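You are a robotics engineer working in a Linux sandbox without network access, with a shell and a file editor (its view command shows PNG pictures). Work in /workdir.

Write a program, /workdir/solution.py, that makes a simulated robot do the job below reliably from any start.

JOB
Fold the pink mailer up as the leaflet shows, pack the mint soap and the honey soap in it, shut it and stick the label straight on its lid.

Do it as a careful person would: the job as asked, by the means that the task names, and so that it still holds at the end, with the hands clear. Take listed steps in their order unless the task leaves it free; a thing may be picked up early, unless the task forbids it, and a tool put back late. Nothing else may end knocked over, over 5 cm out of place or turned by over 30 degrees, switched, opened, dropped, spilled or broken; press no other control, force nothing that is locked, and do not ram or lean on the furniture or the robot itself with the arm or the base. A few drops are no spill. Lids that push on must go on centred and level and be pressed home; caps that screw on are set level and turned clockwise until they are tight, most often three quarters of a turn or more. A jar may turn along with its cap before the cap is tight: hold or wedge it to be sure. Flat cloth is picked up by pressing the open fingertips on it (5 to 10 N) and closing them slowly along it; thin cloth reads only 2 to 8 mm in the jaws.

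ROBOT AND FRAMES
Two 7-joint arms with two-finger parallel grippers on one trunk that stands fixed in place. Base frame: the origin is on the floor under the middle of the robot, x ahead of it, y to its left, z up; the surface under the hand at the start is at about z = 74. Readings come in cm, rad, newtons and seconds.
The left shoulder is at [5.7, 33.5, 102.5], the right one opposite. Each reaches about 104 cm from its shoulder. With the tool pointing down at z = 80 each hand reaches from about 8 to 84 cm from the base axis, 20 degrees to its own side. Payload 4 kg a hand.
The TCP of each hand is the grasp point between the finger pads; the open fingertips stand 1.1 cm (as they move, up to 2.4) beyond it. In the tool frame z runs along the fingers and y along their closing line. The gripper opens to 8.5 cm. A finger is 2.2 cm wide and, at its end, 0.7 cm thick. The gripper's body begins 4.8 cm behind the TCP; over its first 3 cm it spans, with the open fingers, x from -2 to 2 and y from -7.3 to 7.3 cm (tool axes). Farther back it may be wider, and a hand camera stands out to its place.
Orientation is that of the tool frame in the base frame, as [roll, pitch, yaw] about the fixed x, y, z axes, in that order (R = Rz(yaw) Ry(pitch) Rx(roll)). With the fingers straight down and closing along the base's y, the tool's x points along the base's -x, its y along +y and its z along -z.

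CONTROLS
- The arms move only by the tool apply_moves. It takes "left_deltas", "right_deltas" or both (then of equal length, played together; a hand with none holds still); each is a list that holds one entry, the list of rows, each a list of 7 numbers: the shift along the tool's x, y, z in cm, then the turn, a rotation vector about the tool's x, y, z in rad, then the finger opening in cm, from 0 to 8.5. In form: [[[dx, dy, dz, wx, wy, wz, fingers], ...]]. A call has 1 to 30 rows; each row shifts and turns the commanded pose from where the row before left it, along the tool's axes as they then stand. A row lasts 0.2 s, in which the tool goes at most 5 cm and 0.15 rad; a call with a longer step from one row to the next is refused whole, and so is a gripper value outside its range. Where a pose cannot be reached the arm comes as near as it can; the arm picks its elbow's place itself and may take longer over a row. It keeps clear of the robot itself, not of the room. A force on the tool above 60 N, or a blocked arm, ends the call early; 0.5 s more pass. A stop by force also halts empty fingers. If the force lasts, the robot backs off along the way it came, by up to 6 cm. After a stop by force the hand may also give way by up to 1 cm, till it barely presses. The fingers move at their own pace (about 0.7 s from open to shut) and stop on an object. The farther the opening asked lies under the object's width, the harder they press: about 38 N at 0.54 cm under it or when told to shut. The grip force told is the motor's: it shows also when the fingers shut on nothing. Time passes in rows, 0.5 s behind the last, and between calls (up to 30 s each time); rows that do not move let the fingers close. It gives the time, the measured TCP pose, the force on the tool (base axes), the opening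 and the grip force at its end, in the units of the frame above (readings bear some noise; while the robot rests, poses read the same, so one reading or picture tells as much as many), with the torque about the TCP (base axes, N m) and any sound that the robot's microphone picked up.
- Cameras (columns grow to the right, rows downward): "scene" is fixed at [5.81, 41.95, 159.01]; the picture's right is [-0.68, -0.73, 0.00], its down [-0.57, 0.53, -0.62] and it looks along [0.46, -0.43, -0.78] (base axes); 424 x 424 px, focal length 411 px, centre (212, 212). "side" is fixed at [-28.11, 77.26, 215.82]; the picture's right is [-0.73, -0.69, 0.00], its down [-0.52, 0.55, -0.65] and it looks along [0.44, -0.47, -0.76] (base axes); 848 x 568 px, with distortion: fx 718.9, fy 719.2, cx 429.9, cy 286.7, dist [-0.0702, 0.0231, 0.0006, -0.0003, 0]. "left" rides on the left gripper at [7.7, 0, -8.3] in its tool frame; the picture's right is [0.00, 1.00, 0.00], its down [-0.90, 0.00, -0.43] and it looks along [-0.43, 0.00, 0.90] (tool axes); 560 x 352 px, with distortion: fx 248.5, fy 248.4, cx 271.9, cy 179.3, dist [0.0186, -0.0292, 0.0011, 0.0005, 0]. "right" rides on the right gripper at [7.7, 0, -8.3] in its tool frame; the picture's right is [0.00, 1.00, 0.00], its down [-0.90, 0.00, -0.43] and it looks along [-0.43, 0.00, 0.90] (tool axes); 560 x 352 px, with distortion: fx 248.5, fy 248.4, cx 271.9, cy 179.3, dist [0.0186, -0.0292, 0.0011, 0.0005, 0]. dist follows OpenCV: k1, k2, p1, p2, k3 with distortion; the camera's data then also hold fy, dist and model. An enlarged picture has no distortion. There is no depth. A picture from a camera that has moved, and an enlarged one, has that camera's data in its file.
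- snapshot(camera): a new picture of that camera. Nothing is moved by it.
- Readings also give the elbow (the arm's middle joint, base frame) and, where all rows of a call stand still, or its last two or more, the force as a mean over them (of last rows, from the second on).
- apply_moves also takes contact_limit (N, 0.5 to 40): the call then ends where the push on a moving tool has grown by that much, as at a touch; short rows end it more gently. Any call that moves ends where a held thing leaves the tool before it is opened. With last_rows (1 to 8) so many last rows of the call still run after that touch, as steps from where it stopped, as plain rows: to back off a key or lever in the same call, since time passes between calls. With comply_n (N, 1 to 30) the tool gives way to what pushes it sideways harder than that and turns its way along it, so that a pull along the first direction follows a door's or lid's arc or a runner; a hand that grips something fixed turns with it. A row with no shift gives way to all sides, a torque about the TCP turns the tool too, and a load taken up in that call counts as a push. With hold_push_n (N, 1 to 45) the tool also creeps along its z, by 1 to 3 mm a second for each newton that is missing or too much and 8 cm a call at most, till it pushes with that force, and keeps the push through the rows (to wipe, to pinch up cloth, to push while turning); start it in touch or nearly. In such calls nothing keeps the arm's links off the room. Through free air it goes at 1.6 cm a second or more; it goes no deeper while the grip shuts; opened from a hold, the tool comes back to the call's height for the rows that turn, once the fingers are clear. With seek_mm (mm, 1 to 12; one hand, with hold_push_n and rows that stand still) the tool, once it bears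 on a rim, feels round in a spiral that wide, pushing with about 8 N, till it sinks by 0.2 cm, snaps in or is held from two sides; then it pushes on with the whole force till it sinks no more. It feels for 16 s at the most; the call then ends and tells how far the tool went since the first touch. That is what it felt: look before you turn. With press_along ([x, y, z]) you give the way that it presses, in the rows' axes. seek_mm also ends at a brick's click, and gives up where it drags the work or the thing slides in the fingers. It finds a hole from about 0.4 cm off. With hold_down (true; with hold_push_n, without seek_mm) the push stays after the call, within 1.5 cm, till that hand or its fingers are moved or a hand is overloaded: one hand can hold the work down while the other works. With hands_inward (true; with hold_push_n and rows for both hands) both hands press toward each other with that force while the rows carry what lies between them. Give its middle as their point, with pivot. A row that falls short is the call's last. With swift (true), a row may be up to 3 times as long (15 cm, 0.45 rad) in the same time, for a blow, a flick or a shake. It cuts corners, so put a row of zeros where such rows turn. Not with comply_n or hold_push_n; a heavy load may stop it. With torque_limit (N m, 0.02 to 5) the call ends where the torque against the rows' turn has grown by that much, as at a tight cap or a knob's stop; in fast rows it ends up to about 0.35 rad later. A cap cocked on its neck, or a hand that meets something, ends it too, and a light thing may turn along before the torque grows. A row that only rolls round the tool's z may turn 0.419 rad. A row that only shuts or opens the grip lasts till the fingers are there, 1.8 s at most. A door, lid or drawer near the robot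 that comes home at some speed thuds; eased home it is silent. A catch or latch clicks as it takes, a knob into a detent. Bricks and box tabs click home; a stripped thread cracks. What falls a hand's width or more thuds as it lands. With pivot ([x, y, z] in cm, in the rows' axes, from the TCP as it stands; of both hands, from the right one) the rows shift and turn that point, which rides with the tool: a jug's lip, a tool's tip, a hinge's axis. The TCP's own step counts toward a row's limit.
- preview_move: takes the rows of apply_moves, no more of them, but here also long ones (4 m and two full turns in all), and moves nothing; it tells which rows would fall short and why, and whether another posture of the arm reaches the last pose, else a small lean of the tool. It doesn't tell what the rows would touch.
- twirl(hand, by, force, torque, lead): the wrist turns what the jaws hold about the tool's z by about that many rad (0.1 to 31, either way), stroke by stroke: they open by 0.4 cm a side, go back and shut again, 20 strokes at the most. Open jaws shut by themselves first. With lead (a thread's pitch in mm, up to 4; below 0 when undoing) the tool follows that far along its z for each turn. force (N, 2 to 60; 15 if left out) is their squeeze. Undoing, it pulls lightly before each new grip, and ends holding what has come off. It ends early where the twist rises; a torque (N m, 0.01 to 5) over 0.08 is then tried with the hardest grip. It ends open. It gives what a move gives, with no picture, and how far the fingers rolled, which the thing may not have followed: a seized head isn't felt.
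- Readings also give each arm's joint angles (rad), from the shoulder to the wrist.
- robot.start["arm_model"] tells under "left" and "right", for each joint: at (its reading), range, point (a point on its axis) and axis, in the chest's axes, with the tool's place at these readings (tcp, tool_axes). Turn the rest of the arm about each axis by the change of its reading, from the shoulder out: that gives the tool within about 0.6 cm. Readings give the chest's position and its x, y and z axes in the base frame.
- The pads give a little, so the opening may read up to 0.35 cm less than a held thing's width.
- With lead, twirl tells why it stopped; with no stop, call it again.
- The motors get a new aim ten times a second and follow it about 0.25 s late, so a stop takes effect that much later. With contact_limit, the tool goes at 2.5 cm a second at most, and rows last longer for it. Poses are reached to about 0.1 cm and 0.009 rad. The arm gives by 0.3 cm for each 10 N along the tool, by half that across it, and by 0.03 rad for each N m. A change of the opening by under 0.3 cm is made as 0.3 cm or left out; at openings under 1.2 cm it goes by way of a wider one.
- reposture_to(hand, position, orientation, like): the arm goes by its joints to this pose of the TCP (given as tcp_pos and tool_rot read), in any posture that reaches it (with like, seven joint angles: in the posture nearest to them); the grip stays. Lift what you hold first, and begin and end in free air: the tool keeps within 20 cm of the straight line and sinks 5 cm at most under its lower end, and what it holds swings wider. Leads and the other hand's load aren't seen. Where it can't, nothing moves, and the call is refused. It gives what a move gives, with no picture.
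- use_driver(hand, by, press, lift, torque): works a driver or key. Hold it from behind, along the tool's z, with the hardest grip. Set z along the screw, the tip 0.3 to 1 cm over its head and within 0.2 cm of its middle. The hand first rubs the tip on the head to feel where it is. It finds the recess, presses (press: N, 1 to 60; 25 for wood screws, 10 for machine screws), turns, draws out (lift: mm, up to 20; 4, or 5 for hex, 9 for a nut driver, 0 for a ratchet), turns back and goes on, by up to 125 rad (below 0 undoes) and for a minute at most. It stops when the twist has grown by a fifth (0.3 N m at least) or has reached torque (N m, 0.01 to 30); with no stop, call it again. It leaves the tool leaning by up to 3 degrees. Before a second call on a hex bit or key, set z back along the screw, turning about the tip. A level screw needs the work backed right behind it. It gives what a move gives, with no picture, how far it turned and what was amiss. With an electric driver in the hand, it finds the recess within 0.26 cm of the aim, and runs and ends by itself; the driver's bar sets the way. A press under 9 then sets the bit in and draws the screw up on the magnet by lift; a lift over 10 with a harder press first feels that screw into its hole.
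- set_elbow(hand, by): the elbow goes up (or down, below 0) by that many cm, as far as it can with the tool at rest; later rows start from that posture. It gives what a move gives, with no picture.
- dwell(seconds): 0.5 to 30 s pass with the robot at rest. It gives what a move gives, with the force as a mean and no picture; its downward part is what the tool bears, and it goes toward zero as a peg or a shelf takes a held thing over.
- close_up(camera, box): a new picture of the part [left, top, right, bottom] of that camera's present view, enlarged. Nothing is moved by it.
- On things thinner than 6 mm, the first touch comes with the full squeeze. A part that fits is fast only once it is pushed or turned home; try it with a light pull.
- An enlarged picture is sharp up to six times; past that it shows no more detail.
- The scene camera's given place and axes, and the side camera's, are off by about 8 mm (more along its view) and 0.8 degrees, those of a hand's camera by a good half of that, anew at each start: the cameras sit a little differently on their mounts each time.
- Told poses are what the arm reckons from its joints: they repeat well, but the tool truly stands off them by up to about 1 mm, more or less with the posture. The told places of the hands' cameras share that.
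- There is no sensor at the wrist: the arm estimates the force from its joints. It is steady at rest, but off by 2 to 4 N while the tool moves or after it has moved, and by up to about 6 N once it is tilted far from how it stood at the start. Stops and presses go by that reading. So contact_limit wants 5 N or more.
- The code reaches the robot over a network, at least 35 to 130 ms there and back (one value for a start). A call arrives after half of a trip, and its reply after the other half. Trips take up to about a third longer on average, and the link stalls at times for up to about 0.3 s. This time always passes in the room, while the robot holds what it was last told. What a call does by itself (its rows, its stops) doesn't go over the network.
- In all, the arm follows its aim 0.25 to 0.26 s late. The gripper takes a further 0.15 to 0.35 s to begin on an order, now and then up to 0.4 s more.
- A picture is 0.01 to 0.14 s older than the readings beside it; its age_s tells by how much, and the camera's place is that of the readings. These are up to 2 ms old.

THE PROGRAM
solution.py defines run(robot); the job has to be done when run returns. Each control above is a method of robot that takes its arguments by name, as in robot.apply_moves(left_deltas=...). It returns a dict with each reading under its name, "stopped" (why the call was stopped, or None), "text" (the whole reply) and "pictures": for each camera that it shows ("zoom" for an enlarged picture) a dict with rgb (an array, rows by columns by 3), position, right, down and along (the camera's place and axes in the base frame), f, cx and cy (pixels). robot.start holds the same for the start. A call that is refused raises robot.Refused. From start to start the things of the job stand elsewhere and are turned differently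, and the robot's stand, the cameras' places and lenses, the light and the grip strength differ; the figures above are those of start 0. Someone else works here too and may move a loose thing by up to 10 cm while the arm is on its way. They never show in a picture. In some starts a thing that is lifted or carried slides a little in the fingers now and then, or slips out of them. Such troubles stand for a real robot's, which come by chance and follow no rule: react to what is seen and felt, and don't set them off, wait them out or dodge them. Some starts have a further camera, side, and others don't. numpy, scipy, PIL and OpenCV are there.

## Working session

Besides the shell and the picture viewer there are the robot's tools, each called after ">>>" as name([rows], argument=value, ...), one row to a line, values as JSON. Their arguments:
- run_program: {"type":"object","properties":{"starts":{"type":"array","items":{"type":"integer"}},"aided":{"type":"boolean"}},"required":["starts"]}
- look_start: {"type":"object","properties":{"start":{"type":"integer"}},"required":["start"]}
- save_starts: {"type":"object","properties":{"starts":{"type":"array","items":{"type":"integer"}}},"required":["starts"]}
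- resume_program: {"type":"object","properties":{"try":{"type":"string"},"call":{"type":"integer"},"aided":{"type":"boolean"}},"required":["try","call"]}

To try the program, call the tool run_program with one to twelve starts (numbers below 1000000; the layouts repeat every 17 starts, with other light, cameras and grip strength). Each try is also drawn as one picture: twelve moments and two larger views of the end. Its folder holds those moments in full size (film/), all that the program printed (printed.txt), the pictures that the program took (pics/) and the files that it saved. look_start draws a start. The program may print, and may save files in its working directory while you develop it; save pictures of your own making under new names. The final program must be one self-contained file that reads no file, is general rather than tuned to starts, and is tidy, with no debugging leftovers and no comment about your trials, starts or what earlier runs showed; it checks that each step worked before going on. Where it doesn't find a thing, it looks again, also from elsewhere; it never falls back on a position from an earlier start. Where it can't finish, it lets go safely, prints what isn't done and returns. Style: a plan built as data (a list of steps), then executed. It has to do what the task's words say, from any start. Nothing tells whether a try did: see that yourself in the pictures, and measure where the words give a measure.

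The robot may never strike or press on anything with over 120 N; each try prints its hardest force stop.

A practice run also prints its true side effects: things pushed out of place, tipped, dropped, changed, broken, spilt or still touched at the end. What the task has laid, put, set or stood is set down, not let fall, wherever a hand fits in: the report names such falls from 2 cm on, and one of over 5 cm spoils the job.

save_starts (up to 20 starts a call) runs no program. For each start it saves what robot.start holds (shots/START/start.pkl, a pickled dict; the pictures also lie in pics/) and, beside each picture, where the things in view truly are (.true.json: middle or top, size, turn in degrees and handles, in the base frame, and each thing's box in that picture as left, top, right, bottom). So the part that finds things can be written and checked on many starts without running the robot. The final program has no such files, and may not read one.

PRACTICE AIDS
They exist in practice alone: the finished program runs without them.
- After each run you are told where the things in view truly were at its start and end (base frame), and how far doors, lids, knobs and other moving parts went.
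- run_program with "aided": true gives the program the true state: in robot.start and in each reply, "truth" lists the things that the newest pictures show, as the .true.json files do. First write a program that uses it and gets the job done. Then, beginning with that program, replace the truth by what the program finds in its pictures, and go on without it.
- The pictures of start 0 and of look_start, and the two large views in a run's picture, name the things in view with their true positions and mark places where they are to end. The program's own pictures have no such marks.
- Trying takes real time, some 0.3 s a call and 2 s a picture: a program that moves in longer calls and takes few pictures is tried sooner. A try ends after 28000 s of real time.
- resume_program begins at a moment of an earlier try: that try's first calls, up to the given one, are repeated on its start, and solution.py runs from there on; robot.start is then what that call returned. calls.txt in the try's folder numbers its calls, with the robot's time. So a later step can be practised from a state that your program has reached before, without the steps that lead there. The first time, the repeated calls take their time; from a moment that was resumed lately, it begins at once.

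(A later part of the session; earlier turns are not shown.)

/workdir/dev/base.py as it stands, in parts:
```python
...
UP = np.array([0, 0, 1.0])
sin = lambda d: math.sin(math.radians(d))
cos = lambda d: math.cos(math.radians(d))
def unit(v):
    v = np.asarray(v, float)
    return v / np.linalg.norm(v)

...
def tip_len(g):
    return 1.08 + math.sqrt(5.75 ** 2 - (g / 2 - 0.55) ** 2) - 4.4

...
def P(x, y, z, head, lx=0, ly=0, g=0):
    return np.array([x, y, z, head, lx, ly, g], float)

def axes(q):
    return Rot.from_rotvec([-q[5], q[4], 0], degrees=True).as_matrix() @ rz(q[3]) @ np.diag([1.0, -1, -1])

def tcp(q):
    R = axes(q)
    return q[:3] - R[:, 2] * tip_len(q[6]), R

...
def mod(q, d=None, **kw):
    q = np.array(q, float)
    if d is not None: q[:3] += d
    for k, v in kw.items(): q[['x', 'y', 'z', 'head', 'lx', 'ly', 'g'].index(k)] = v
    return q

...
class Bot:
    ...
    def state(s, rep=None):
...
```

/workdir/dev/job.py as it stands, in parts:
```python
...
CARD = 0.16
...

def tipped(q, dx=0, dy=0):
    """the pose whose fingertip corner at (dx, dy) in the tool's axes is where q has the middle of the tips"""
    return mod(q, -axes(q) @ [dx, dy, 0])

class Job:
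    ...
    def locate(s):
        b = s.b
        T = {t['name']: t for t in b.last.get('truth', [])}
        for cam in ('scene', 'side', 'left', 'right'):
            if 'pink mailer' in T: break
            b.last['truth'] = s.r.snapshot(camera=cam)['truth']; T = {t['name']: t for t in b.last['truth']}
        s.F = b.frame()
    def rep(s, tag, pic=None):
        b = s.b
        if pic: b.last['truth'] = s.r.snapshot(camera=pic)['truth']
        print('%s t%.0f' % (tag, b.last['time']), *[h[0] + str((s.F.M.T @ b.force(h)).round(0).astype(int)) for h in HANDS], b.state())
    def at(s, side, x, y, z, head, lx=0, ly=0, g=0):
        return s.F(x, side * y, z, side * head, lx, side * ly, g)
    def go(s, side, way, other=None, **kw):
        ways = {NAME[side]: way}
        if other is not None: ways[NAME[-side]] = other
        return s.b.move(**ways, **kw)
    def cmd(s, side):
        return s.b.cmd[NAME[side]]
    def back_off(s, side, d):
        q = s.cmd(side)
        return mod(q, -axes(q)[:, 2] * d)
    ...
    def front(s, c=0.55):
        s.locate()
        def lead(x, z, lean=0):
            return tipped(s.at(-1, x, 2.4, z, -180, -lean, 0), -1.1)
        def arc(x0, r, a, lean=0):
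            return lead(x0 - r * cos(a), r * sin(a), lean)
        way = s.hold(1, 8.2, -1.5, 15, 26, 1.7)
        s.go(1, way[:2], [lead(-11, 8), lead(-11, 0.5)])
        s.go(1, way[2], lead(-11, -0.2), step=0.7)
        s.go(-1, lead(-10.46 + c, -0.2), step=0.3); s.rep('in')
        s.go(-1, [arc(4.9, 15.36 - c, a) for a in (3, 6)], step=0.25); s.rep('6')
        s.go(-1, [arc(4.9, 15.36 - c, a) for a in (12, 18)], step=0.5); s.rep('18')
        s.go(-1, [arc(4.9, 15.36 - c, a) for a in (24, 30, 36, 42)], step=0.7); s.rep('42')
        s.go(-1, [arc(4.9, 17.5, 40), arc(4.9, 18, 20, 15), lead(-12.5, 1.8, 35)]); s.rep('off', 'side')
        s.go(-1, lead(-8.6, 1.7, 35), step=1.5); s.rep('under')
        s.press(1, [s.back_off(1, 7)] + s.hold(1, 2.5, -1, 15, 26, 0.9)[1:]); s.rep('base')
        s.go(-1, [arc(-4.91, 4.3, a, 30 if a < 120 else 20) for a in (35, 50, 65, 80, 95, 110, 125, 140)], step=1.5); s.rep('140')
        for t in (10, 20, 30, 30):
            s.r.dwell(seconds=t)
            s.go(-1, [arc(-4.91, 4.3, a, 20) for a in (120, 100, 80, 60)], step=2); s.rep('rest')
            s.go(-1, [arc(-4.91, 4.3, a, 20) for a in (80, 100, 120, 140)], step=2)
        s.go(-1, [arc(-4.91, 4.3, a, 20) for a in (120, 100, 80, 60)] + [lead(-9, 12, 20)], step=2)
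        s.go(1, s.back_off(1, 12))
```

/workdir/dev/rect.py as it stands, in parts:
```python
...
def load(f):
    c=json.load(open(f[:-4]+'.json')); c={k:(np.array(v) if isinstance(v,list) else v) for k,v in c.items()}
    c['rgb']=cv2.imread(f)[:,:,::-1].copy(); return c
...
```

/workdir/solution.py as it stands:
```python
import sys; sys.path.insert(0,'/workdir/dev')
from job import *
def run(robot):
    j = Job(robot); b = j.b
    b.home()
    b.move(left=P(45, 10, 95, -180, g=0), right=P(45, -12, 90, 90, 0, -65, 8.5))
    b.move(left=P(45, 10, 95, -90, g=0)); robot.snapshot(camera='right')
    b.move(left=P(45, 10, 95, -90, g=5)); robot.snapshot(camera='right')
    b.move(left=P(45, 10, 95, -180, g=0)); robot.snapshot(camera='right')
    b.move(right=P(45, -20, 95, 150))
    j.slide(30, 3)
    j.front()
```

View /workdir/pics/m.png

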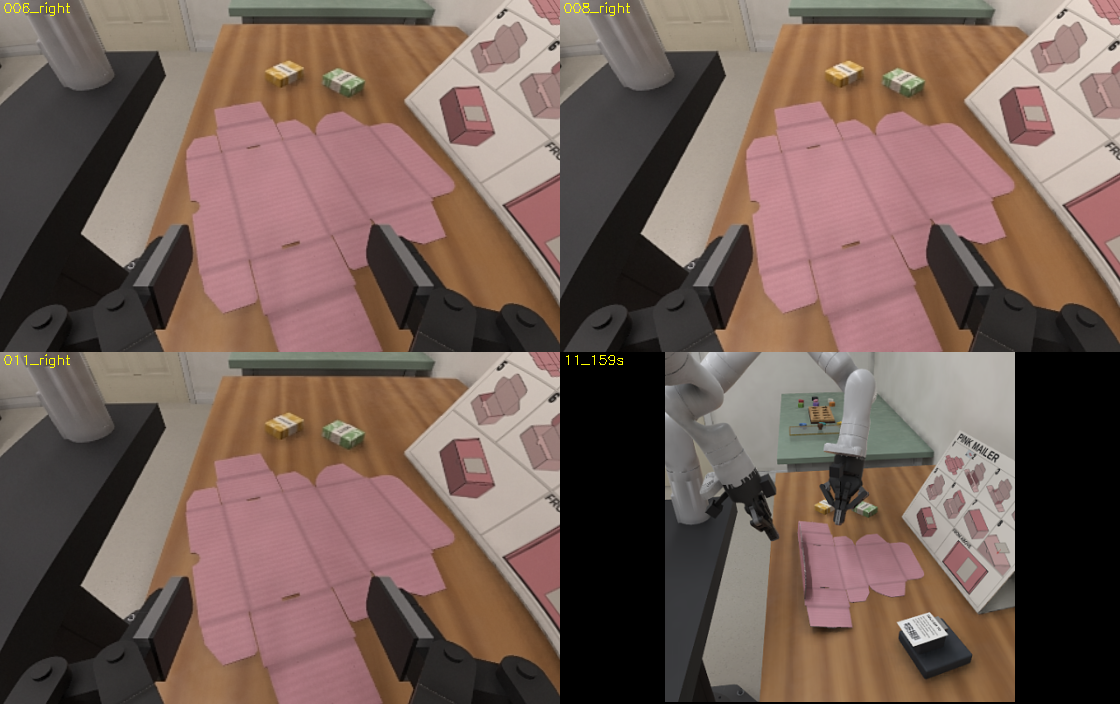

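```bash
cd /workdir && python3 - <<'E'
s=open('dev/job.py').read()
s=s.replace('''def tipped(q, dx=0, dy=0):
    """the pose whose fingertip corner at (dx, dy) in the tool's axes is where q has the middle of the tips"""
    return mod(q, -axes(q) @ [dx, dy, 0])''','''def tipped(q, dx=0, dy=0, dz=0):
    """the pose whose fingertip corner at (dx, dy) in the tool's axes is where q has the middle of the tips"""
    return mod(q, -axes(q) @ [dx, dy, dz])''')
s=s.replace('''        for t in (10, 20, 30, 30):
            s.r.dwell(seconds=t)
            s.go(-1, [arc(-4.91, 4.3, a, 20) for a in (120, 100, 80, 60)], step=2); s.rep('rest')
            s.go(-1, [arc(-4.91, 4.3, a, 20) for a in (80, 100, 120, 140)], step=2)
''','''        s.r.dwell(seconds=10)
''')
s+='''
    def back(s):
        def under(a, r=17.3, y=8.5, lean=55, off=1.4, d=2.9):
            return tipped(s.at(-1, 4.9 + r * cos(a) + off * sin(a), y, r * sin(a) - off * cos(a), -90, 0, lean), dz=-d)
        def over(a, r, y, lean):
            return tipped(s.at(-1, 4.9 + r * cos(a), y, r * sin(a), -90, 0, lean), 0, 0.7)
        foot = tipped(s.at(1, 0.5, 1, CARD, -180, -10, 0, 8), 1.1)
        entry = tipped(s.at(-1, 21.9, 10, 2.3, -90, 0, 55), 1.1)
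        s.go(1, [mod(foot, UP * 12), mod(foot, UP * 3)], [mod(entry, UP * 16), mod(entry, UP * 8)])
        s.go(1, mod(foot, UP * 0.3), step=1.5); s.go(1, mod(foot, -UP * 1.0), step=0.7); s.rep('held')
        s.go(-1, [entry, mod(entry, s.F.M @ [0, 3.6, 0])], step=2); s.rep('entry', 'side')
        s.go(-1, [under(a) for a in (20, 30, 40)], step=1.5); s.rep('40', 'side')
        s.go(-1, [under(a) for a in (55, 70, 85)], step=2); s.rep('85', 'side')
        s.go(-1, [under(a) for a in (70, 55, 43)], step=3); s.rep('43')
        foot = tipped(s.at(1, 0, 15.8, CARD, -90, 0, 25, 7), -1.1)
        s.go(1, [mod(s.cmd(1), UP * 8), mod(foot, UP * 8), mod(foot, UP * 0.5)]); s.rep('moved', 'side')
        s.go(1, mod(foot, -UP * 1.0), step=0.7); s.rep('held')
        s.go(-1, [under(a) for a in (55, 70)], step=2); s.rep('70', 'side')
        s.go(-1, [under(a) for a in (85, 100)], step=2); s.rep('100')
        s.go(-1, [over(112, 16.5, 5, 45), over(125, 15, 3, 25), over(136, 13, 0, 10)], step=2); s.rep('136', 'side')
        s.go(-1, [over(137, 4.6, 0, 10), over(143, 4.6, 0, 10)], step=1.5); s.rep('143', 'side')
        s.r.dwell(seconds=10)
        s.go(-1, [over(137, 4.6, 0, 10), over(132, 12, 0, 10), over(120, 17, 0, 10), over(100, 19, 0, 10), over(80, 19, 0, 10), over(80, 23, 0, 10)], step=2); s.rep('rest', 'side')
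        s.go(1, s.back_off(1, 12)); s.rep('free', 'side')
'''
open('dev/job.py','w').write(s)
open('solution.py','w').write('''import sys; sys.path.insert(0,'/workdir/dev')
from job import *
def run(robot):
    j = Job(robot); b = j.b
    j.locate()
    print(j.F.c, j.F.yaw, b.state(), b.cmd)
    j.back()
''')
E
python3 - <<'E'
import sys; sys.path.insert(0,'/workdir/dev')
from job import *
print(axes(P(0,0,0,90,0,0)))
E
```

```text
[[ 0.  1.  0.]
 [ 1. -0.  0.]
 [ 0.  0. -1.]]
```

```bash
cd /workdir && sed -i 's/-90, 0, lean), 0, 0.7)/-90, 0, lean), 0, -0.7)/' dev/job.py && grep -n "0, -0.7" dev/job.py
```

```text
98:            return tipped(s.at(-1, 4.9 + r * cos(a), y, r * sin(a), -90, 0, lean), 0, -0.7)
```

>>> resume_program(try="022_start1", call=44, aided=true)

```text
start 1: the program crashed; ended at 203 s after 24 calls; force stops 0; side effects: none; picture: runs/023_start1/film.png
truly, at the start (base frame, cm): pink mailer middle [44.2, 3.5, 74.1], turned -73.0 degrees; mint soap middle [58.9, 30.0, 75.0], turned 132.0 degrees; pink mailer inside top [44.6, 3.6, 74.2], turned -73.0 degrees; honey soap middle [47.2, 33.5, 75.0], turned 43.0 degrees; label middle [59.0, -26.0, 81.5], turned -76.0 degrees; pink mailer right wall top middle [48.6, -10.8, 74.1], turned to -0.0 degrees (shut 90.0, open 0.0); pink mailer right inner wall middle [49.5, -13.6, 74.1], turned to -0.0 degrees (shut 90.0, open 0.0); pink mailer right back ear middle [54.6, -4.7, 74.1], turned to 0.0 degrees (shut 90.0, open 0.0); pink mailer right outer wall middle [47.7, -7.9, 74.1], turned to -0.0 degrees (shut 90.0, open 0.0); pink mailer right lid wing middle [62.0, -1.8, 74.1], turned to 0.0 degrees (shut 90.0, open 0.0); pink mailer right front ear middle [40.3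, -9.2, 74.1], turned to -0.0 degrees (shut 90.0, open 0.0); label stand middle [62.3, -25.1, 77.7], turned -76.0 degrees; pink mailer left lid wing middle [55.8, 17.9, 74.1], turned to 0.0 degrees (shut 90.0, open 0.0); pink mailer left back ear middle [48.1, 16.2, 74.1], turned to 0.0 degrees (shut 90.0, open 0.0); pink mailer left inner wall middle [38.9, 20.6, 74.1], turned to -0.0 degrees (shut 90.0, open 0.0); pink mailer back wall middle [51.6, 5.8, 74.1], turned to -0.0 degrees (shut 90.0, open 0.0)
truly, at the end (base frame, cm): pink mailer middle [42.3, 3.0, 74.1], turned -88.0 degrees; mint soap middle [58.9, 30.0, 75.0], turned 132.0 degrees; pink mailer inside top [42.7, 3.1, 74.2], turned -88.0 degrees; honey soap middle [47.2, 33.5, 75.0], turned 43.0 degrees; label middle [59.0, -26.0, 81.5], turned -76.0 degrees; pink mailer tuck flap middle [49.6, 3.3, 91.6], turned to 1.2 degrees (shut 90.0, open 0.0); pink mailer left inner wall middle [41.8, 20.9, 74.1], turned to 0.5 degrees (shut 90.0, open 0.0); pink mailer left wall top middle [41.9, 18.0, 74.1], turned to -0.5 degrees (shut 90.0, open 0.0); pink mailer left lid wing middle [49.1, 13.5, 84.4], turned to -20.3 degrees (shut 90.0, open 0.0); pink mailer left back ear middle [47.3, 14.2, 76.7], turned to -1.3 degrees (shut 90.0, open 0.0); pink mailer left outer wall middle [42.0, 14.9, 74.1], turned to 0.0 degrees (shut 90.0, open 0.0); pink mailer left front ear middle [36.8, 13.8, 76.7], turned to -0.9 degrees (shut 90.0, open 0.0); pink mailer lid middle [48.7, 3.2, 84.4], turned to 1.3 degrees (shut 90.0, open 0.0); pink mailer right lid wing middle [49.0, -7.1, 84.5], turned to 0.1 degrees (shut 90.0, open 0.0); pink mailer back wall middle [47.7, 3.2, 76.9], turned to 81.2 degrees (shut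 90.0, open 0.0); pink mailer front wall middle [37.1, 2.9, 76.9], turned to 84.1 degrees (shut 90.0, open 0.0)
truly, parts that move: pink mailer right wall top turns from 90 (shut) to 0 (open) degrees: -0 at the start, -0 to 0.3 on the way, 0.2 at the end; pink mailer right inner wall turns from 90 (shut) to 0 (open) degrees: -0 at the start, -0 to -0 on the way, -0 at the end; pink mailer right back ear turns from 90 (shut) to 0 (open) degrees: 0 at the start, -2.9 to 0.3 on the way, -2.9 at the end; pink mailer right outer wall turns from 90 (shut) to 0 (open) degrees: -0 at the start, -0 to 0.4 on the way, 0.2 at the end; pink mailer right lid wing turns from 90 (shut) to 0 (open) degrees: 0 at the start, 0 to 0.1 on the way, 0.1 at the end; pink mailer right front ear turns from 90 (shut) to 0 (open) degrees: -0 at the start, -7.3 to -0 on the way, -0.9 at the end; pink mailer left lid wing turns from 90 (shut) to 0 (open) degrees: 0 at the start, -23.1 to 0.1 on the way, -20.3 at the end; pink mailer left back ear turns from 90 (shut) to 0 (open) degrees: 0 at the start, -2.9 to 0.2 on the way, -1.3 at the end
[42.8  2.8 74. ] 2.0 | bw 12 fw 84 lfe -1 rfe -1 box [0.  0.  1.1] 0/12 {'left': array([  47.63,    6.45,   84.25, -117.83,   13.92,   26.54,    0.  ]), 'right': array([ 32.74,   0.19,  85.53, 181.88, -19.98,  -0.74,   0.  ])}
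held t165 l[-4  3 20] r[2 0 0] | bw 11 fw 84 lfe -1 rfe -1 box [-0.1  0.   0.1] 0/0
entry t167 l[-3  2 20] r[2 1 1] | bw 12 fw 84 lfe -1 rfe -1 box [-0.1  0.   0.1] 0/0
40 t169 l[-3  3 20] r[ 4 -3 -1] | bw 34 fw 84 lfe -1 l 8 rfe -1 box [-0.1  0.   0.1] 0/0
85 t171 l[-3  3 20] r[4 1 0] | bw 78 fw 84 lfe -1 l 10 rfe -1 tf 1 box [-0.1  0.   0.1] 0/0
43 t173 l[-3  3 20] r[2 0 0] | bw 41 fw 84 lfe -1 l 2 rfe -1 tf 1 box [-0.1  0.   0.1] 0/0
moved t177 l[ 1 -1  1] r[ 2 -1 -1] | fw 84 lfe -1 l 2 tf 1 box [-0.3  0.1  0.1] 0/0
held t179 l[-3 -1 25] r[ 2 -1 -1] | fw 84 lfe -1 l 2 tf 1 box [-0.3  0.1  0.1] 0/0
70 t180 l[-3 -1 25] r[ 3 -2 -1] | fw 84 lfe -1 liw 1 low 1 l 5 tf 1 box [-0.3  0.1  0.3] 0/1
100 t182 l[-2 -1 25] r[3 1 1] | bw 95 lfe -1 liw 1 low 2 l 7 tf 1 box [-0.3  0.1  0.4] 0/2
136 t185 l[-1  1 24] r[ 0 -2 -1] | bw 131 fw 84 lfe -1 liw 1 llwg -23 l 7 tf 1 box [-0.4  0.1  0.1] 0/0
143 t187 l[-1  1 24] r[5 0 3] | bw 139 fw 84 lbe -1 lfe -1 liw 1 llwg -23 l 1 rbe -1 box [-0.4  0.1  0.1] 0/0
rest t201 l[-1  1 24] r[ 1  1 -1] | bw 111 fw 84 lbe -1 lfe -1 liw 1 llwg -21 l 2 tf 1 box [-0.4  0.1  0.1] 0/0
t202.7 l [-0.   18.65  7.87] e [ 0.  0. -0.] F [ 0.3 -1.3 -0.2] g 7.0 oF [ 1. -0. -1.] stopped in row 3 (left hand): the held thing left the tool; the commanded pose is now the measured one | bw 81 fw 84 lbe -1 lfe -1 llwg -20 l 1 tf 1 box [-0.5  0.2  0.1] 0/0
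Traceback (most recent call last):
  File "solution.py", line 7, in run
    j.back()
    ~~~~~~^^
  File "/workdir/dev/job.py", line 116, in back
    s.go(1, s.back_off(1, 12)); s.rep('free', 'side')
    ~~~~^^^^^^^^^^^^^^^^^^^^^^
  File "/workdir/dev/job.py", line 32, in go
    return s.b.move(**ways, **kw)
           ~~~~~~~~^^^^^^^^^^^^^^
  File "/workdir/dev/base.py", line 157, in move
    raise RuntimeError(s.last['text'][-600:] if short else s.last['stopped'])
RuntimeError: stopped in row 3 (left hand): the held thing left the tool; the commanded pose is now the measured one
```

```bash
cd /workdir && ls runs/023_start1/pics/*.png && python3 - <<'E'
import cv2,glob,numpy as np
fs=sorted(f for f in glob.glob('runs/023_start1/pics/*_side.png') if '000_' not in f)
ims=[cv2.resize(cv2.imread(f)[90:350,250:600],None,fx=1.2,fy=1.2) for f in fs]
for f,i in zip(fs,ims): cv2.putText(i,f[-12:-9],(3,14),0,0.5,(0,255,255),1)
while len(ims)%3: ims.append(ims[0]*0)
cv2.imwrite('pics/m.png',np.vstack([np.hstack(ims[i:i+3]) for i in range(0,len(ims),3)]))
E
```

```text
runs/023_start1/pics/063_side.png
runs/023_start1/pics/065_side.png
runs/023_start1/pics/067_side.png
runs/023_start1/pics/071_side.png
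runs/023_start1/pics/074_side.png
runs/023_start1/pics/078_side.png
runs/023_start1/pics/080_side.png
runs/023_start1/pics/084_side.png
```

View /workdir/pics/m.png

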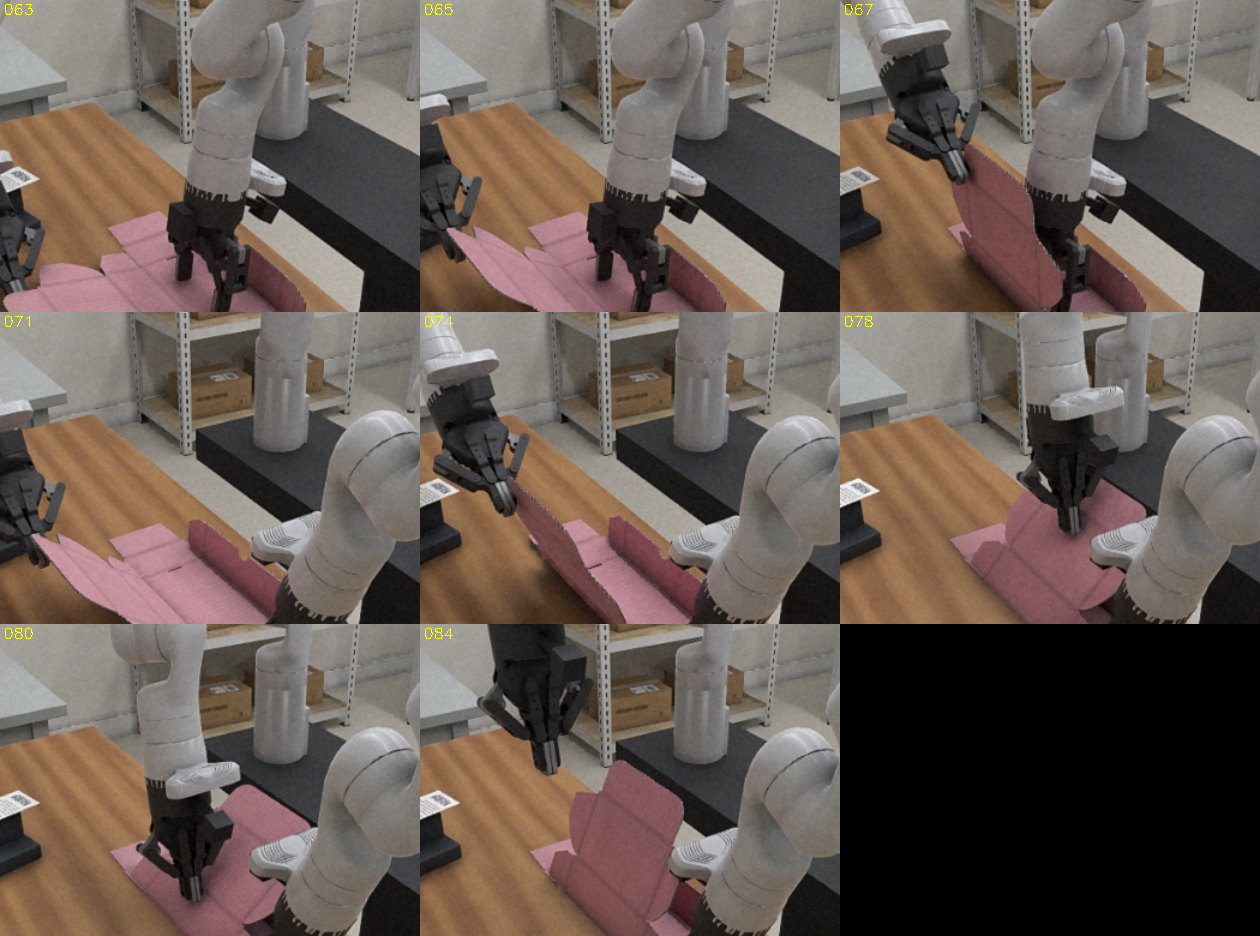

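```bash
cd /workdir
cat > dev/model.py <<'E'
from base import *
CARD = 0.16
def mirror(pts): return pts + [(x, -y) for x, y in pts[::-1]]
# name: parent, hinge point, hinge axis (fold is positive), outline in the flat blank
PANELS = {
    'base': (None, (0, 0), (1, 0), mirror([(-4.91, 9.09), (4.9, 9.09)])),
    'front': ('base', (-4.91, 0), (0, 1), mirror([(-10.46, 8.86), (-4.91, 8.86)])),
    'back': ('base', (4.9, 0), (0, -1), mirror([(4.9, 8.86), (10.52, 8.86)])),
    'lid': ('back', (10.52, 0), (0, -1), mirror([(10.52, 8.26), (20.06, 8.26)])),
    'tuck': ('lid', (20.06, 0), (0, -1), mirror([(20.06, 7.9), (23.1, 7.9), (24.6, 7.25), (25.25, 5.7)])),
}
for side, n in ((1, 'left'), (-1, 'right')):
    for name, parent, y, pts in (
            ('front ear', 'front', 8.86, [(-10.46, 8.86), (-10.2, 11.0), (-8.85, 13.4), (-5.15, 13.4), (-5.15, 8.86)]),
            ('back ear', 'back', 8.86, [(10.46, 8.86), (10.2, 11.0), (8.85, 13.4), (5.15, 13.4), (5.15, 8.86)]),
            ('outer', 'base', 9.09, [(-5, 9.09), (-5, 14.68), (5, 14.68), (5, 9.09)]),
            ('top', n + ' outer', 14.68, [(-4.85, 14.68), (-4.85, 15.16), (4.85, 15.16), (4.85, 14.68)]),
            ('inner', n + ' top', 15.16, [(-4.7, 15.16), (-4.4, 20.7), (4.4, 20.7), (4.7, 15.16)]),
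            ('wing', 'lid', 8.26, [(10.72, 8.26), (10.82, 9.16), (11.17, 9.96), (11.77, 10.76), (12.52, 11.46), (13.52, 12.26), (14.72, 12.96), (17.87, 12.96), (19.67, 8.26)])):
        PANELS[n + ' ' + name] = (parent, (0, side * y), (side, 0), [(x, side * v) for x, v in pts])

def placed(angles):
    """name -> (R, t): flat blank coordinates (z from the card's middle) to the box frame"""
    out = {}
    for name, (parent, point, axis, _) in PANELS.items():
        a = angles.get(name, angles.get(name.split(' ', 1)[-1], 0))
        R = Rot.from_rotvec(np.r_[axis, 0] * a, degrees=True).as_matrix(); p = np.r_[point, 0]
        Rp, tp = out[parent] if parent else (np.eye(3), np.array([0, 0, CARD / 2]))
        out[name] = Rp @ R, tp + Rp @ (p - R @ p)
    return out

def prism(poly, x0, x1, step=0.35):
    """surface points of a (y, z) polygon drawn out along x"""
    poly = np.array(poly, float); edge = np.vstack([np.linspace(a, b, int(np.linalg.norm(b - a) / step) + 2) for a, b in zip(poly, np.roll(poly, -1, 0))])
    xs = np.linspace(x0, x1, int((x1 - x0) / step) + 2)
    pts = [np.c_[np.full(len(edge), x), edge] for x in xs]
    lo, hi = poly.min(0), poly.max(0)
    grid = np.array([(y, z) for y in np.arange(lo[0], hi[0], step) for z in np.arange(lo[1], hi[1], step) if cv2.pointPolygonTest(poly.astype(np.float32), (y, z), False) > 0]).reshape(-1, 2)
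    return np.vstack(pts + [np.c_[np.full(len(grid), x), grid] for x in (x0, x1)])
def bar(a, b, r):
    a, b = np.array(a), np.array(b); d = unit(b - a) * r; n = np.array([-d[1], d[0]])
    return [a + n, a + (n - d) * .7, a - d, a - (n + d) * .7, a - n, b - n, b + (d - n) * .7, b + d, b + (n + d) * .7, b + n]
rect = lambda y0, y1, z0, z1: [(y0, z0), (y1, z0), (y1, z1), (y0, z1)]
def cyl(r, z0, z1): return np.array([(r * cos(a), r * sin(a), z) for a in range(0, 360, 6) for z in np.arange(z0, z1 + .01, 0.5)] + [(q * cos(a), q * sin(a), z1) for a in range(0, 360, 10) for q in np.arange(.5, r, .5)])
_cache = {}
def hand(g):
    """parts as points in the tool frame, z from the TCP"""
    g = round(g, 1)
    if g in _cache: return _cache[g]
    t = tip_len(g); h = g / 2; Z = -13.86
    joint = np.array([h + 0.77, t - 4.45]); outer = joint + [1.8, -0.65]
    a = math.atan2(4.4, 3.7) - math.atan2(joint[1] - Z - 6.09, joint[0] - 1.32)
    knee = np.array([3.06 + 3.15 * math.cos(a) - .376 * math.sin(a), Z + 5.49 - 3.15 * math.sin(a) - .376 * math.cos(a)])
    one = {'pad': prism(rect(h, h + .75, t - 3.75, t), -1.1, 1.1),
           'link': np.vstack([prism([(h + .75, t - 1.5), (h + 1.4, t - 3.75), outer + [.3, .55], outer + [.6, -.3], joint + [-.55, -.4], (h + .3, t - 3.75)], -.8, .8),
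                              prism(bar(outer, knee, .62), -1.35, 1.35), prism(bar((3.06, Z + 5.49), knee, .6), -.8, .8)]),
           'knuckle': prism(bar((1.32, Z + 6.09), joint, .6), -1.95, 1.95)}
    parts = {k + s: v * [1, m, 1] for k, v in one.items() for s, m in (('+', 1), ('-', -1))}
    parts['body'] = np.vstack([cyl(3.75, Z - 1, Z + 4.5), prism(rect(-3.8, 3.8, Z + 4.5, Z + 7.3), -3, 3, .5)])
    parts['wrist'] = cyl(4.6, Z - 18, Z - 1)
    parts['cam'] = np.vstack([prism(rect(-2.1, 2.1, -11.5, -7.5), 6.2, 10.2, .5), prism(rect(-1, 1, -13, -11), 3.7, 8, .5)])
    parts['box'] = prism(rect(-2, 2, -13.6, -9.6), -7.5, -3.7, .5)
    parts['vision'] = prism(rect(-4.6, 4.6, -18.5, -15.3), 3, 7.4, .5)
    _cache[g] = parts
    return parts
def world(q):
    p, R = tcp(q)
    return {k: v @ R.T + p for k, v in hand(q[6]).items()}
def gaps(q, angles, below=0.6):
    out = {}
    W = world(q)
    for name, (R, t) in placed(angles).items():
        poly = np.array(PANELS[name][3]); e = np.roll(poly, -1, 0) - poly
        n = np.c_[e[:, 1], -e[:, 0]] / np.linalg.norm(e, axis=1)[:, None]
        if ((poly.mean(0) - poly[0]) @ n[0]) > 0: n = -n
        for part, pts in W.items():
            L = (pts - t) @ R
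            near = np.abs(L[:, 2]) < below + .1
            if not near.any(): continue
            L = L[near]; d = (L[:, :2] @ n.T - (poly * n).sum(1)).max(1)
            gap = np.hypot(np.maximum(d, 0), np.maximum(np.abs(L[:, 2]) - CARD / 2, 0)).min()
            if gap < below: out[part + ':' + name] = gap
    for part, pts in W.items():
        if pts[:, 2].min() < (below if part.startswith('pad') else 2.6): out[part + ':table'] = pts[:, 2].min()
    return out
def between(a, b):
    from scipy.spatial import cKDTree
    A, B = (np.vstack(list(world(q).values()))[::3] for q in (a, b))
    return cKDTree(A).query(B)[0].min()
def report(tag, q, angles, other=None, below=0.6):
    print(tag, ' '.join('%s %.1f' % kv for kv in gaps(q, angles, below).items()), '' if other is None else '| hands %.1f' % between(q, other))
def draw(items, path='/workdir/pics/m.png', k=9):
    """items: (poses, angles); three views each: from the front, from the side, from above"""
    rows = []
    for poses, angles in items:
        views = []
        for ax, ay, org in (((0, -1, 0), (0, 0, -1), (24, 25)), ((1, 0, 0), (0, 0, -1), (22, 25))):
            im = np.full((26 * k, 48 * k, 3), 255, np.uint8)
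            pr = lambda p: np.c_[(p @ ax + org[0]) * k, (p @ ay + org[1]) * k].astype(int)
            for q in poses:
                for n, pts in world(q).items():
                    for u, v in pr(pts):
                        if 0 <= u < im.shape[1] and 0 <= v < im.shape[0]: im[v, u] = (0, 0, 0) if n.startswith('pad') else (160, 160, 160)
            for name, (R, t) in placed(angles).items():
                poly = np.array(PANELS[name][3]); cv2.polylines(im, [pr(np.c_[poly, 0 * poly[:, 0]] @ R.T + t)], True, (120, 0, 220), 1)
            views.append(im)
        rows.append(np.vstack(views))
    cv2.imwrite(path, np.hstack(rows))
E
cat > /tmp/t1.py <<'E'
import sys; sys.path.insert(0,'/workdir/dev')
from model import *
from job import tipped
A=dict(front=84,back=131,lid=7)
for lean in (25,35,42):
    q=tipped(P(0,15.8,CARD,-90,0,lean,7),-1.1); report(lean,q,A)
    q=tipped(P(0,14.2,CARD,-90,0,lean,0),-1.1); report(lean,q,dict(front=84,back=110))
    q=tipped(P(0,14.2,CARD,-90,0,lean,0),-1.1); report(lean,q,A)
draw([([tipped(P(0,15.8,CARD,-90,0,25,7),-1.1),P(0,-8,3,90,0,0,0)],A),([P(0,8,3,-180,0,0,8.5),P(0,-8,3,180,0,0,0)],A)])
E
python3 /tmp/t1.py
```

```text
25 pad-:left back ear 0.4 pad+:left outer 0.5 pad-:left outer 0.5 pad+:left top 0.3 pad-:left top 0.3 pad+:left inner 0.0 pad-:left inner 0.0 pad+:table 0.2 pad-:table 0.2 link+:table 1.6 link-:table 1.6 
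25 cam:lid 0.0 cam:tuck 0.4 pad+:left outer 0.0 pad-:left outer 0.0 pad+:left top 0.4 pad-:left top 0.4 cam:left wing 0.0 pad+:table 0.2 pad-:table 0.2 link+:table 1.6 link-:table 1.6 
25 pad+:left outer 0.0 pad-:left outer 0.0 pad+:left top 0.4 pad-:left top 0.4 pad+:table 0.2 pad-:table 0.2 link+:table 1.6 link-:table 1.6 
35 pad-:left back ear 0.6 pad+:left top 0.4 pad-:left top 0.4 pad+:left inner 0.0 pad-:left inner 0.0 pad+:table 0.2 pad-:table 0.2 link+:table 1.6 link-:table 1.6 
35 pad+:left outer 0.0 pad-:left outer 0.0 pad+:left top 0.4 pad-:left top 0.4 pad+:table 0.2 pad-:table 0.2 link+:table 1.6 link-:table 1.6 
35 pad+:left outer 0.0 pad-:left outer 0.0 pad+:left top 0.4 pad-:left top 0.4 pad+:table 0.2 pad-:table 0.2 link+:table 1.6 link-:table 1.6 
42 pad+:left top 0.5 pad-:left top 0.5 pad+:left inner 0.0 pad-:left inner 0.0 pad+:table 0.2 pad-:table 0.2 link+:table 1.5 link-:table 1.5 knuckle+:table 2.5 knuckle-:table 2.5 
42 pad+:left outer 0.0 pad-:left outer 0.0 pad+:left top 0.4 pad-:left top 0.4 pad+:table 0.2 pad-:table 0.2 link+:table 1.5 link-:table 1.5 knuckle+:table 2.5 knuckle-:table 2.5 
42 pad+:left outer 0.0 pad-:left outer 0.0 pad+:left top 0.4 pad-:left top 0.4 pad+:table 0.2 pad-:table 0.2 link+:table 1.5 link-:table 1.5 knuckle+:table 2.5 knuckle-:table 2.5 
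```

View /workdir/pics/m.png

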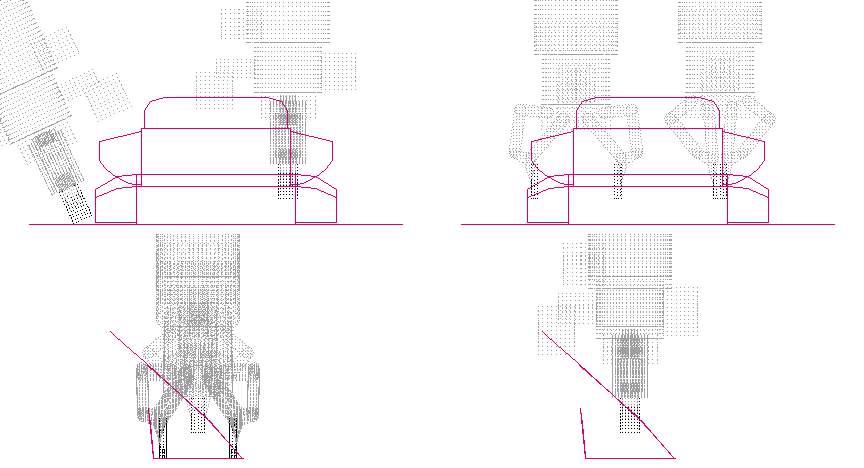

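```bash
cd /workdir && cat > /tmp/t2.py <<'E'
import sys,pickle; sys.path.insert(0,'/workdir/dev')
from model import *
S=pickle.load(open('/workdir/shots/8/start.pkl','rb'))
for hand_,sg in (('left',1),('right',-1)):
  arm=Arm(S,hand_); print(hand_,arm.rng.T)
  for x,y in ((30,14 if sg>0 else -2),(52,14 if sg>0 else -2)):
    for head in (-180,-90,0,90):
      out=[]
      for lean in (0,20,35,50):
        q=REST.copy()
        a=P(45,sg*28,102,-180*sg); q,e=arm.ik(*tcp(a),q,REST)
        b=P(x,y,78,head*sg,-12,lean*sg)
        for t in np.linspace(0,1,12): q,e=arm.ik(*tcp(a+(b-a)*t),q,None,20)
        out.append('e%.1f j5 %.1f j6 %.1f j7 %.1f'%(e,*q[4:]))
      print(x,y,head,' | '.join(out))
E
python3 /tmp/t2.py
```

```text
left [[-3.05 -2.2  -3.05  0.03 -3.05 -2.04 -3.05]
 [ 3.05  2.2   3.05  2.53  3.05  2.04  3.05]]
30 14 -180 e0.0 j5 1.1 j6 0.3 j7 1.2 | e14.9 j5 0.1 j6 -0.3 j7 2.6 | e20.9 j5 0.1 j6 -0.4 j7 3.0 | e15.6 j5 0.6 j6 -0.4 j7 3.0
30 14 -90 e0.0 j5 0.8 j6 0.2 j7 -0.0 | e14.4 j5 -0.4 j6 -0.3 j7 1.5 | e20.0 j5 -0.7 j6 -0.6 j7 2.3 | e14.8 j5 -0.9 j6 -0.5 j7 2.9
30 14 0 e0.0 j5 0.5 j6 0.1 j7 -1.3 | e13.9 j5 -0.8 j6 -0.4 j7 0.3 | e19.1 j5 -1.0 j6 -0.8 j7 0.9 | e15.8 j5 -2.2 j6 0.5 j7 2.7
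30 14 90 e0.0 j5 0.1 j6 0.1 j7 -2.5 | e13.3 j5 -1.0 j6 -0.6 j7 -1.0 | e21.4 j5 -2.5 j6 0.5 j7 0.9 | e15.8 j5 -2.1 j6 0.6 j7 1.0
52 14 -180 e0.0 j5 0.7 j6 0.5 j7 2.1 | e0.0 j5 0.3 j6 0.2 j7 2.6 | e0.0 j5 0.2 j6 0.2 j7 3.0 | e0.0 j5 0.4 j6 0.2 j7 3.0
52 14 -90 e0.0 j5 0.4 j6 0.5 j7 0.8 | e0.0 j5 -0.2 j6 0.2 j7 1.5 | e0.0 j5 -0.5 j6 0.2 j7 2.0 | e0.0 j5 -0.6 j6 0.3 j7 2.4
52 14 0 e0.0 j5 -0.0 j6 0.4 j7 -0.4 | e0.0 j5 -0.6 j6 0.3 j7 0.4 | e0.0 j5 -1.0 j6 0.3 j7 0.9 | e0.0 j5 -1.1 j6 0.5 j7 1.3
52 14 90 e0.0 j5 -0.4 j6 0.5 j7 -1.7 | e0.0 j5 -1.0 j6 0.4 j7 -0.9 | e0.0 j5 -1.3 j6 0.5 j7 -0.4 | e0.0 j5 -1.4 j6 0.7 j7 -0.1
right [[-3.05 -2.2  -3.05  0.03 -3.05 -2.04 -3.05]
 [ 3.05  2.2   3.05  2.53  3.05  2.04  3.05]]
30 -2 -180 e0.0 j5 0.9 j6 0.5 j7 1.3 | e0.0 j5 0.4 j6 -0.2 j7 1.9 | e9.8 j5 -0.1 j6 -0.7 j7 2.8 | e16.2 j5 0.2 j6 -0.9 j7 3.0
30 -2 -90 e0.0 j5 0.6 j6 0.4 j7 -0.1 | e0.0 j5 -0.1 j6 -0.2 j7 0.8 | e9.2 j5 -0.5 j6 -0.8 j7 1.6 | e15.2 j5 -0.5 j6 -1.0 j7 2.2
30 -2 0 e0.0 j5 0.4 j6 0.4 j7 -1.4 | e0.0 j5 -0.5 j6 -0.2 j7 -0.4 | e8.6 j5 -0.8 j6 -0.9 j7 0.3 | e14.6 j5 -0.6 j6 -1.1 j7 0.8
30 -2 90 e0.0 j5 0.0 j6 0.4 j7 -2.6 | e0.0 j5 -0.8 j6 -0.3 j7 -1.6 | e8.3 j5 -0.9 j6 -1.1 j7 -1.1 | e16.4 j5 -2.7 j6 0.9 j7 1.2
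52 -2 -180 e0.0 j5 0.7 j6 0.7 j7 1.9 | e0.0 j5 0.4 j6 0.3 j7 2.3 | e0.0 j5 0.2 j6 0.0 j7 2.8 | e0.0 j5 0.2 j6 -0.0 j7 3.0
52 -2 -90 e0.0 j5 0.4 j6 0.6 j7 0.6 | e0.0 j5 -0.1 j6 0.2 j7 1.2 | e0.0 j5 -0.4 j6 0.1 j7 1.7 | e0.0 j5 -0.6 j6 -0.0 j7 2.2
52 -2 0 e0.0 j5 0.0 j6 0.6 j7 -0.7 | e0.0 j5 -0.5 j6 0.3 j7 -0.0 | e0.0 j5 -0.9 j6 0.1 j7 0.7 | e0.0 j5 -1.2 j6 -0.0 j7 1.3
52 -2 90 e0.0 j5 -0.3 j6 0.6 j7 -2.0 | e0.0 j5 -0.9 j6 0.3 j7 -1.2 | e0.0 j5 -1.4 j6 0.3 j7 -0.4 | e0.0 j5 -1.7 j6 0.5 j7 -0.0
```

```bash
cd /workdir
cat > /tmp/t3.py <<'E'
import sys; sys.path.insert(0,'/workdir/dev')
from model import *
from job import tipped
def touching(q, n, up=2.0):
    R=axes(q); g=q[6]/2+0.75
    c=np.array([R@[a,b,-d] for a in (-1.1,1.1) for b in (-g,g) for d in (0,up)])
    return mod(q, np.array(n)*(0.08-(c@n).min()))
def ear(end,phi,head,lx,ly,r=3.2,z=2.4,wall=85):
    x0=end*(4.9+3.3*cos(wall))
    return touching(P(x0-end*r*sin(phi),8.86+r*cos(phi),z,head,lx,ly),[end*cos(phi),sin(phi),0])
grip=P(-4.95,-4.5,2.4,90,0,-32,0)
A=dict(front=90,back=85,lid=2)
report('grip',grip,A); report('grip',mod(grip,g=4),A)
def sweep(end,keys,name):
    keys=np.array(keys,float)
    for a,b in zip(keys,keys[1:]):
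        for t in (0,0.5):
            k=a+(b-a)*t; B=dict(A); B[name]=max(k[0],0)
            report('%s %.0f'%(name,k[0]),ear(end,*k,wall=90 if end<0 else 85),B,grip,0.9)
    k=keys[-1];B[name]=k[0];report('%s %.0f'%(name,k[0]),ear(end,*k,wall=90 if end<0 else 85),B,grip,0.9)
sweep(-1,[(-20,-180,-8,10),(40,-180,-8,10),(100,-180,-8,10),(160,-180,-4,10)],'left front ear')
A['left front ear']=90
sweep(1,[(-20,-90,0,52),(15,-90,-8,52),(50,-100,-22,48),(90,-130,-28,30),(125,-170,-24,12),(160,-180,-20,8)],'left back ear')
E
python3 /tmp/t3.py
```

```text
grip pad+:front 0.0 pad-:front 0.0 link+:front 0.1 link-:front 0.2 knuckle+:front 0.1 knuckle-:front 0.1 knuckle+:right front ear 0.2 knuckle-:right front ear 0.2 
grip  
left front ear -20  | hands 9.0
left front ear 10 pad+:left front ear 0.1 pad-:left front ear 0.0 link+:left front ear 0.8 link-:left front ear 0.5 | hands 9.7
left front ear 40 pad+:left front ear 0.5 pad-:left front ear 0.0 link-:left front ear 0.5 | hands 9.7
left front ear 70 pad+:left front ear 0.7 pad-:left front ear 0.0 link-:left front ear 0.4 | hands 8.6
left front ear 100 knuckle-:front 0.9 pad+:left front ear 0.7 pad-:left front ear 0.0 link-:left front ear 0.1 knuckle-:left front ear 0.6 | hands 7.2
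left front ear 130 pad+:left front ear 0.6 pad-:left front ear 0.0 link-:left front ear 0.2 knuckle+:left front ear 0.8 knuckle-:left front ear 0.6 | hands 6.0
left front ear 160 knuckle+:front 0.3 knuckle-:front 0.6 pad+:left front ear 0.3 pad-:left front ear 0.0 link+:left front ear 0.7 link-:left front ear 0.2 knuckle+:left front ear 0.4 | hands 4.9
left back ear -20  | hands 16.3
left back ear -2 pad+:left back ear 0.1 pad-:left back ear 0.9 link+:left back ear 0.0 | hands 15.8
left back ear 15 pad+:left back ear 0.0 pad-:left back ear 0.7 link+:left back ear 0.1 link+:table 2.6 | hands 15.3
left back ear 32 pad+:left back ear 0.0 pad-:left back ear 0.6 link+:left back ear 0.5 link+:table 2.5 | hands 14.2
left back ear 50 pad+:left back ear 0.0 pad-:left back ear 0.5 link+:left back ear 0.7 link+:table 2.4 | hands 13.2
left back ear 70 pad+:left back ear 0.0 pad-:left back ear 0.1 | hands 10.1
left back ear 90 pad+:left back ear 0.3 pad-:left back ear 0.0 | hands 8.5
left back ear 108 pad+:left front ear 0.3 pad-:left front ear 0.3 link+:left front ear 0.8 link-:left front ear 0.8 knuckle+:left front ear 0.7 knuckle-:left front ear 0.9 pad+:left back ear 0.6 pad-:left back ear 0.0 link-:left back ear 0.8 | hands 8.7
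left back ear 125 pad+:left front ear 0.2 pad-:left front ear 0.7 link+:left front ear 0.5 knuckle+:left front ear 0.3 pad+:left back ear 0.6 pad-:left back ear 0.0 link-:left back ear 0.7 | hands 6.7
left back ear 142 pad+:left front ear 0.8 link+:left front ear 0.8 knuckle+:left front ear 0.6 pad+:left back ear 0.4 pad-:left back ear 0.0 link-:left back ear 0.8 | hands 6.0
left back ear 160 box:lid 0.8 box:tuck 0.0 pad+:left back ear 0.2 pad-:left back ear 0.0 link-:left back ear 0.9 | hands 5.4
```

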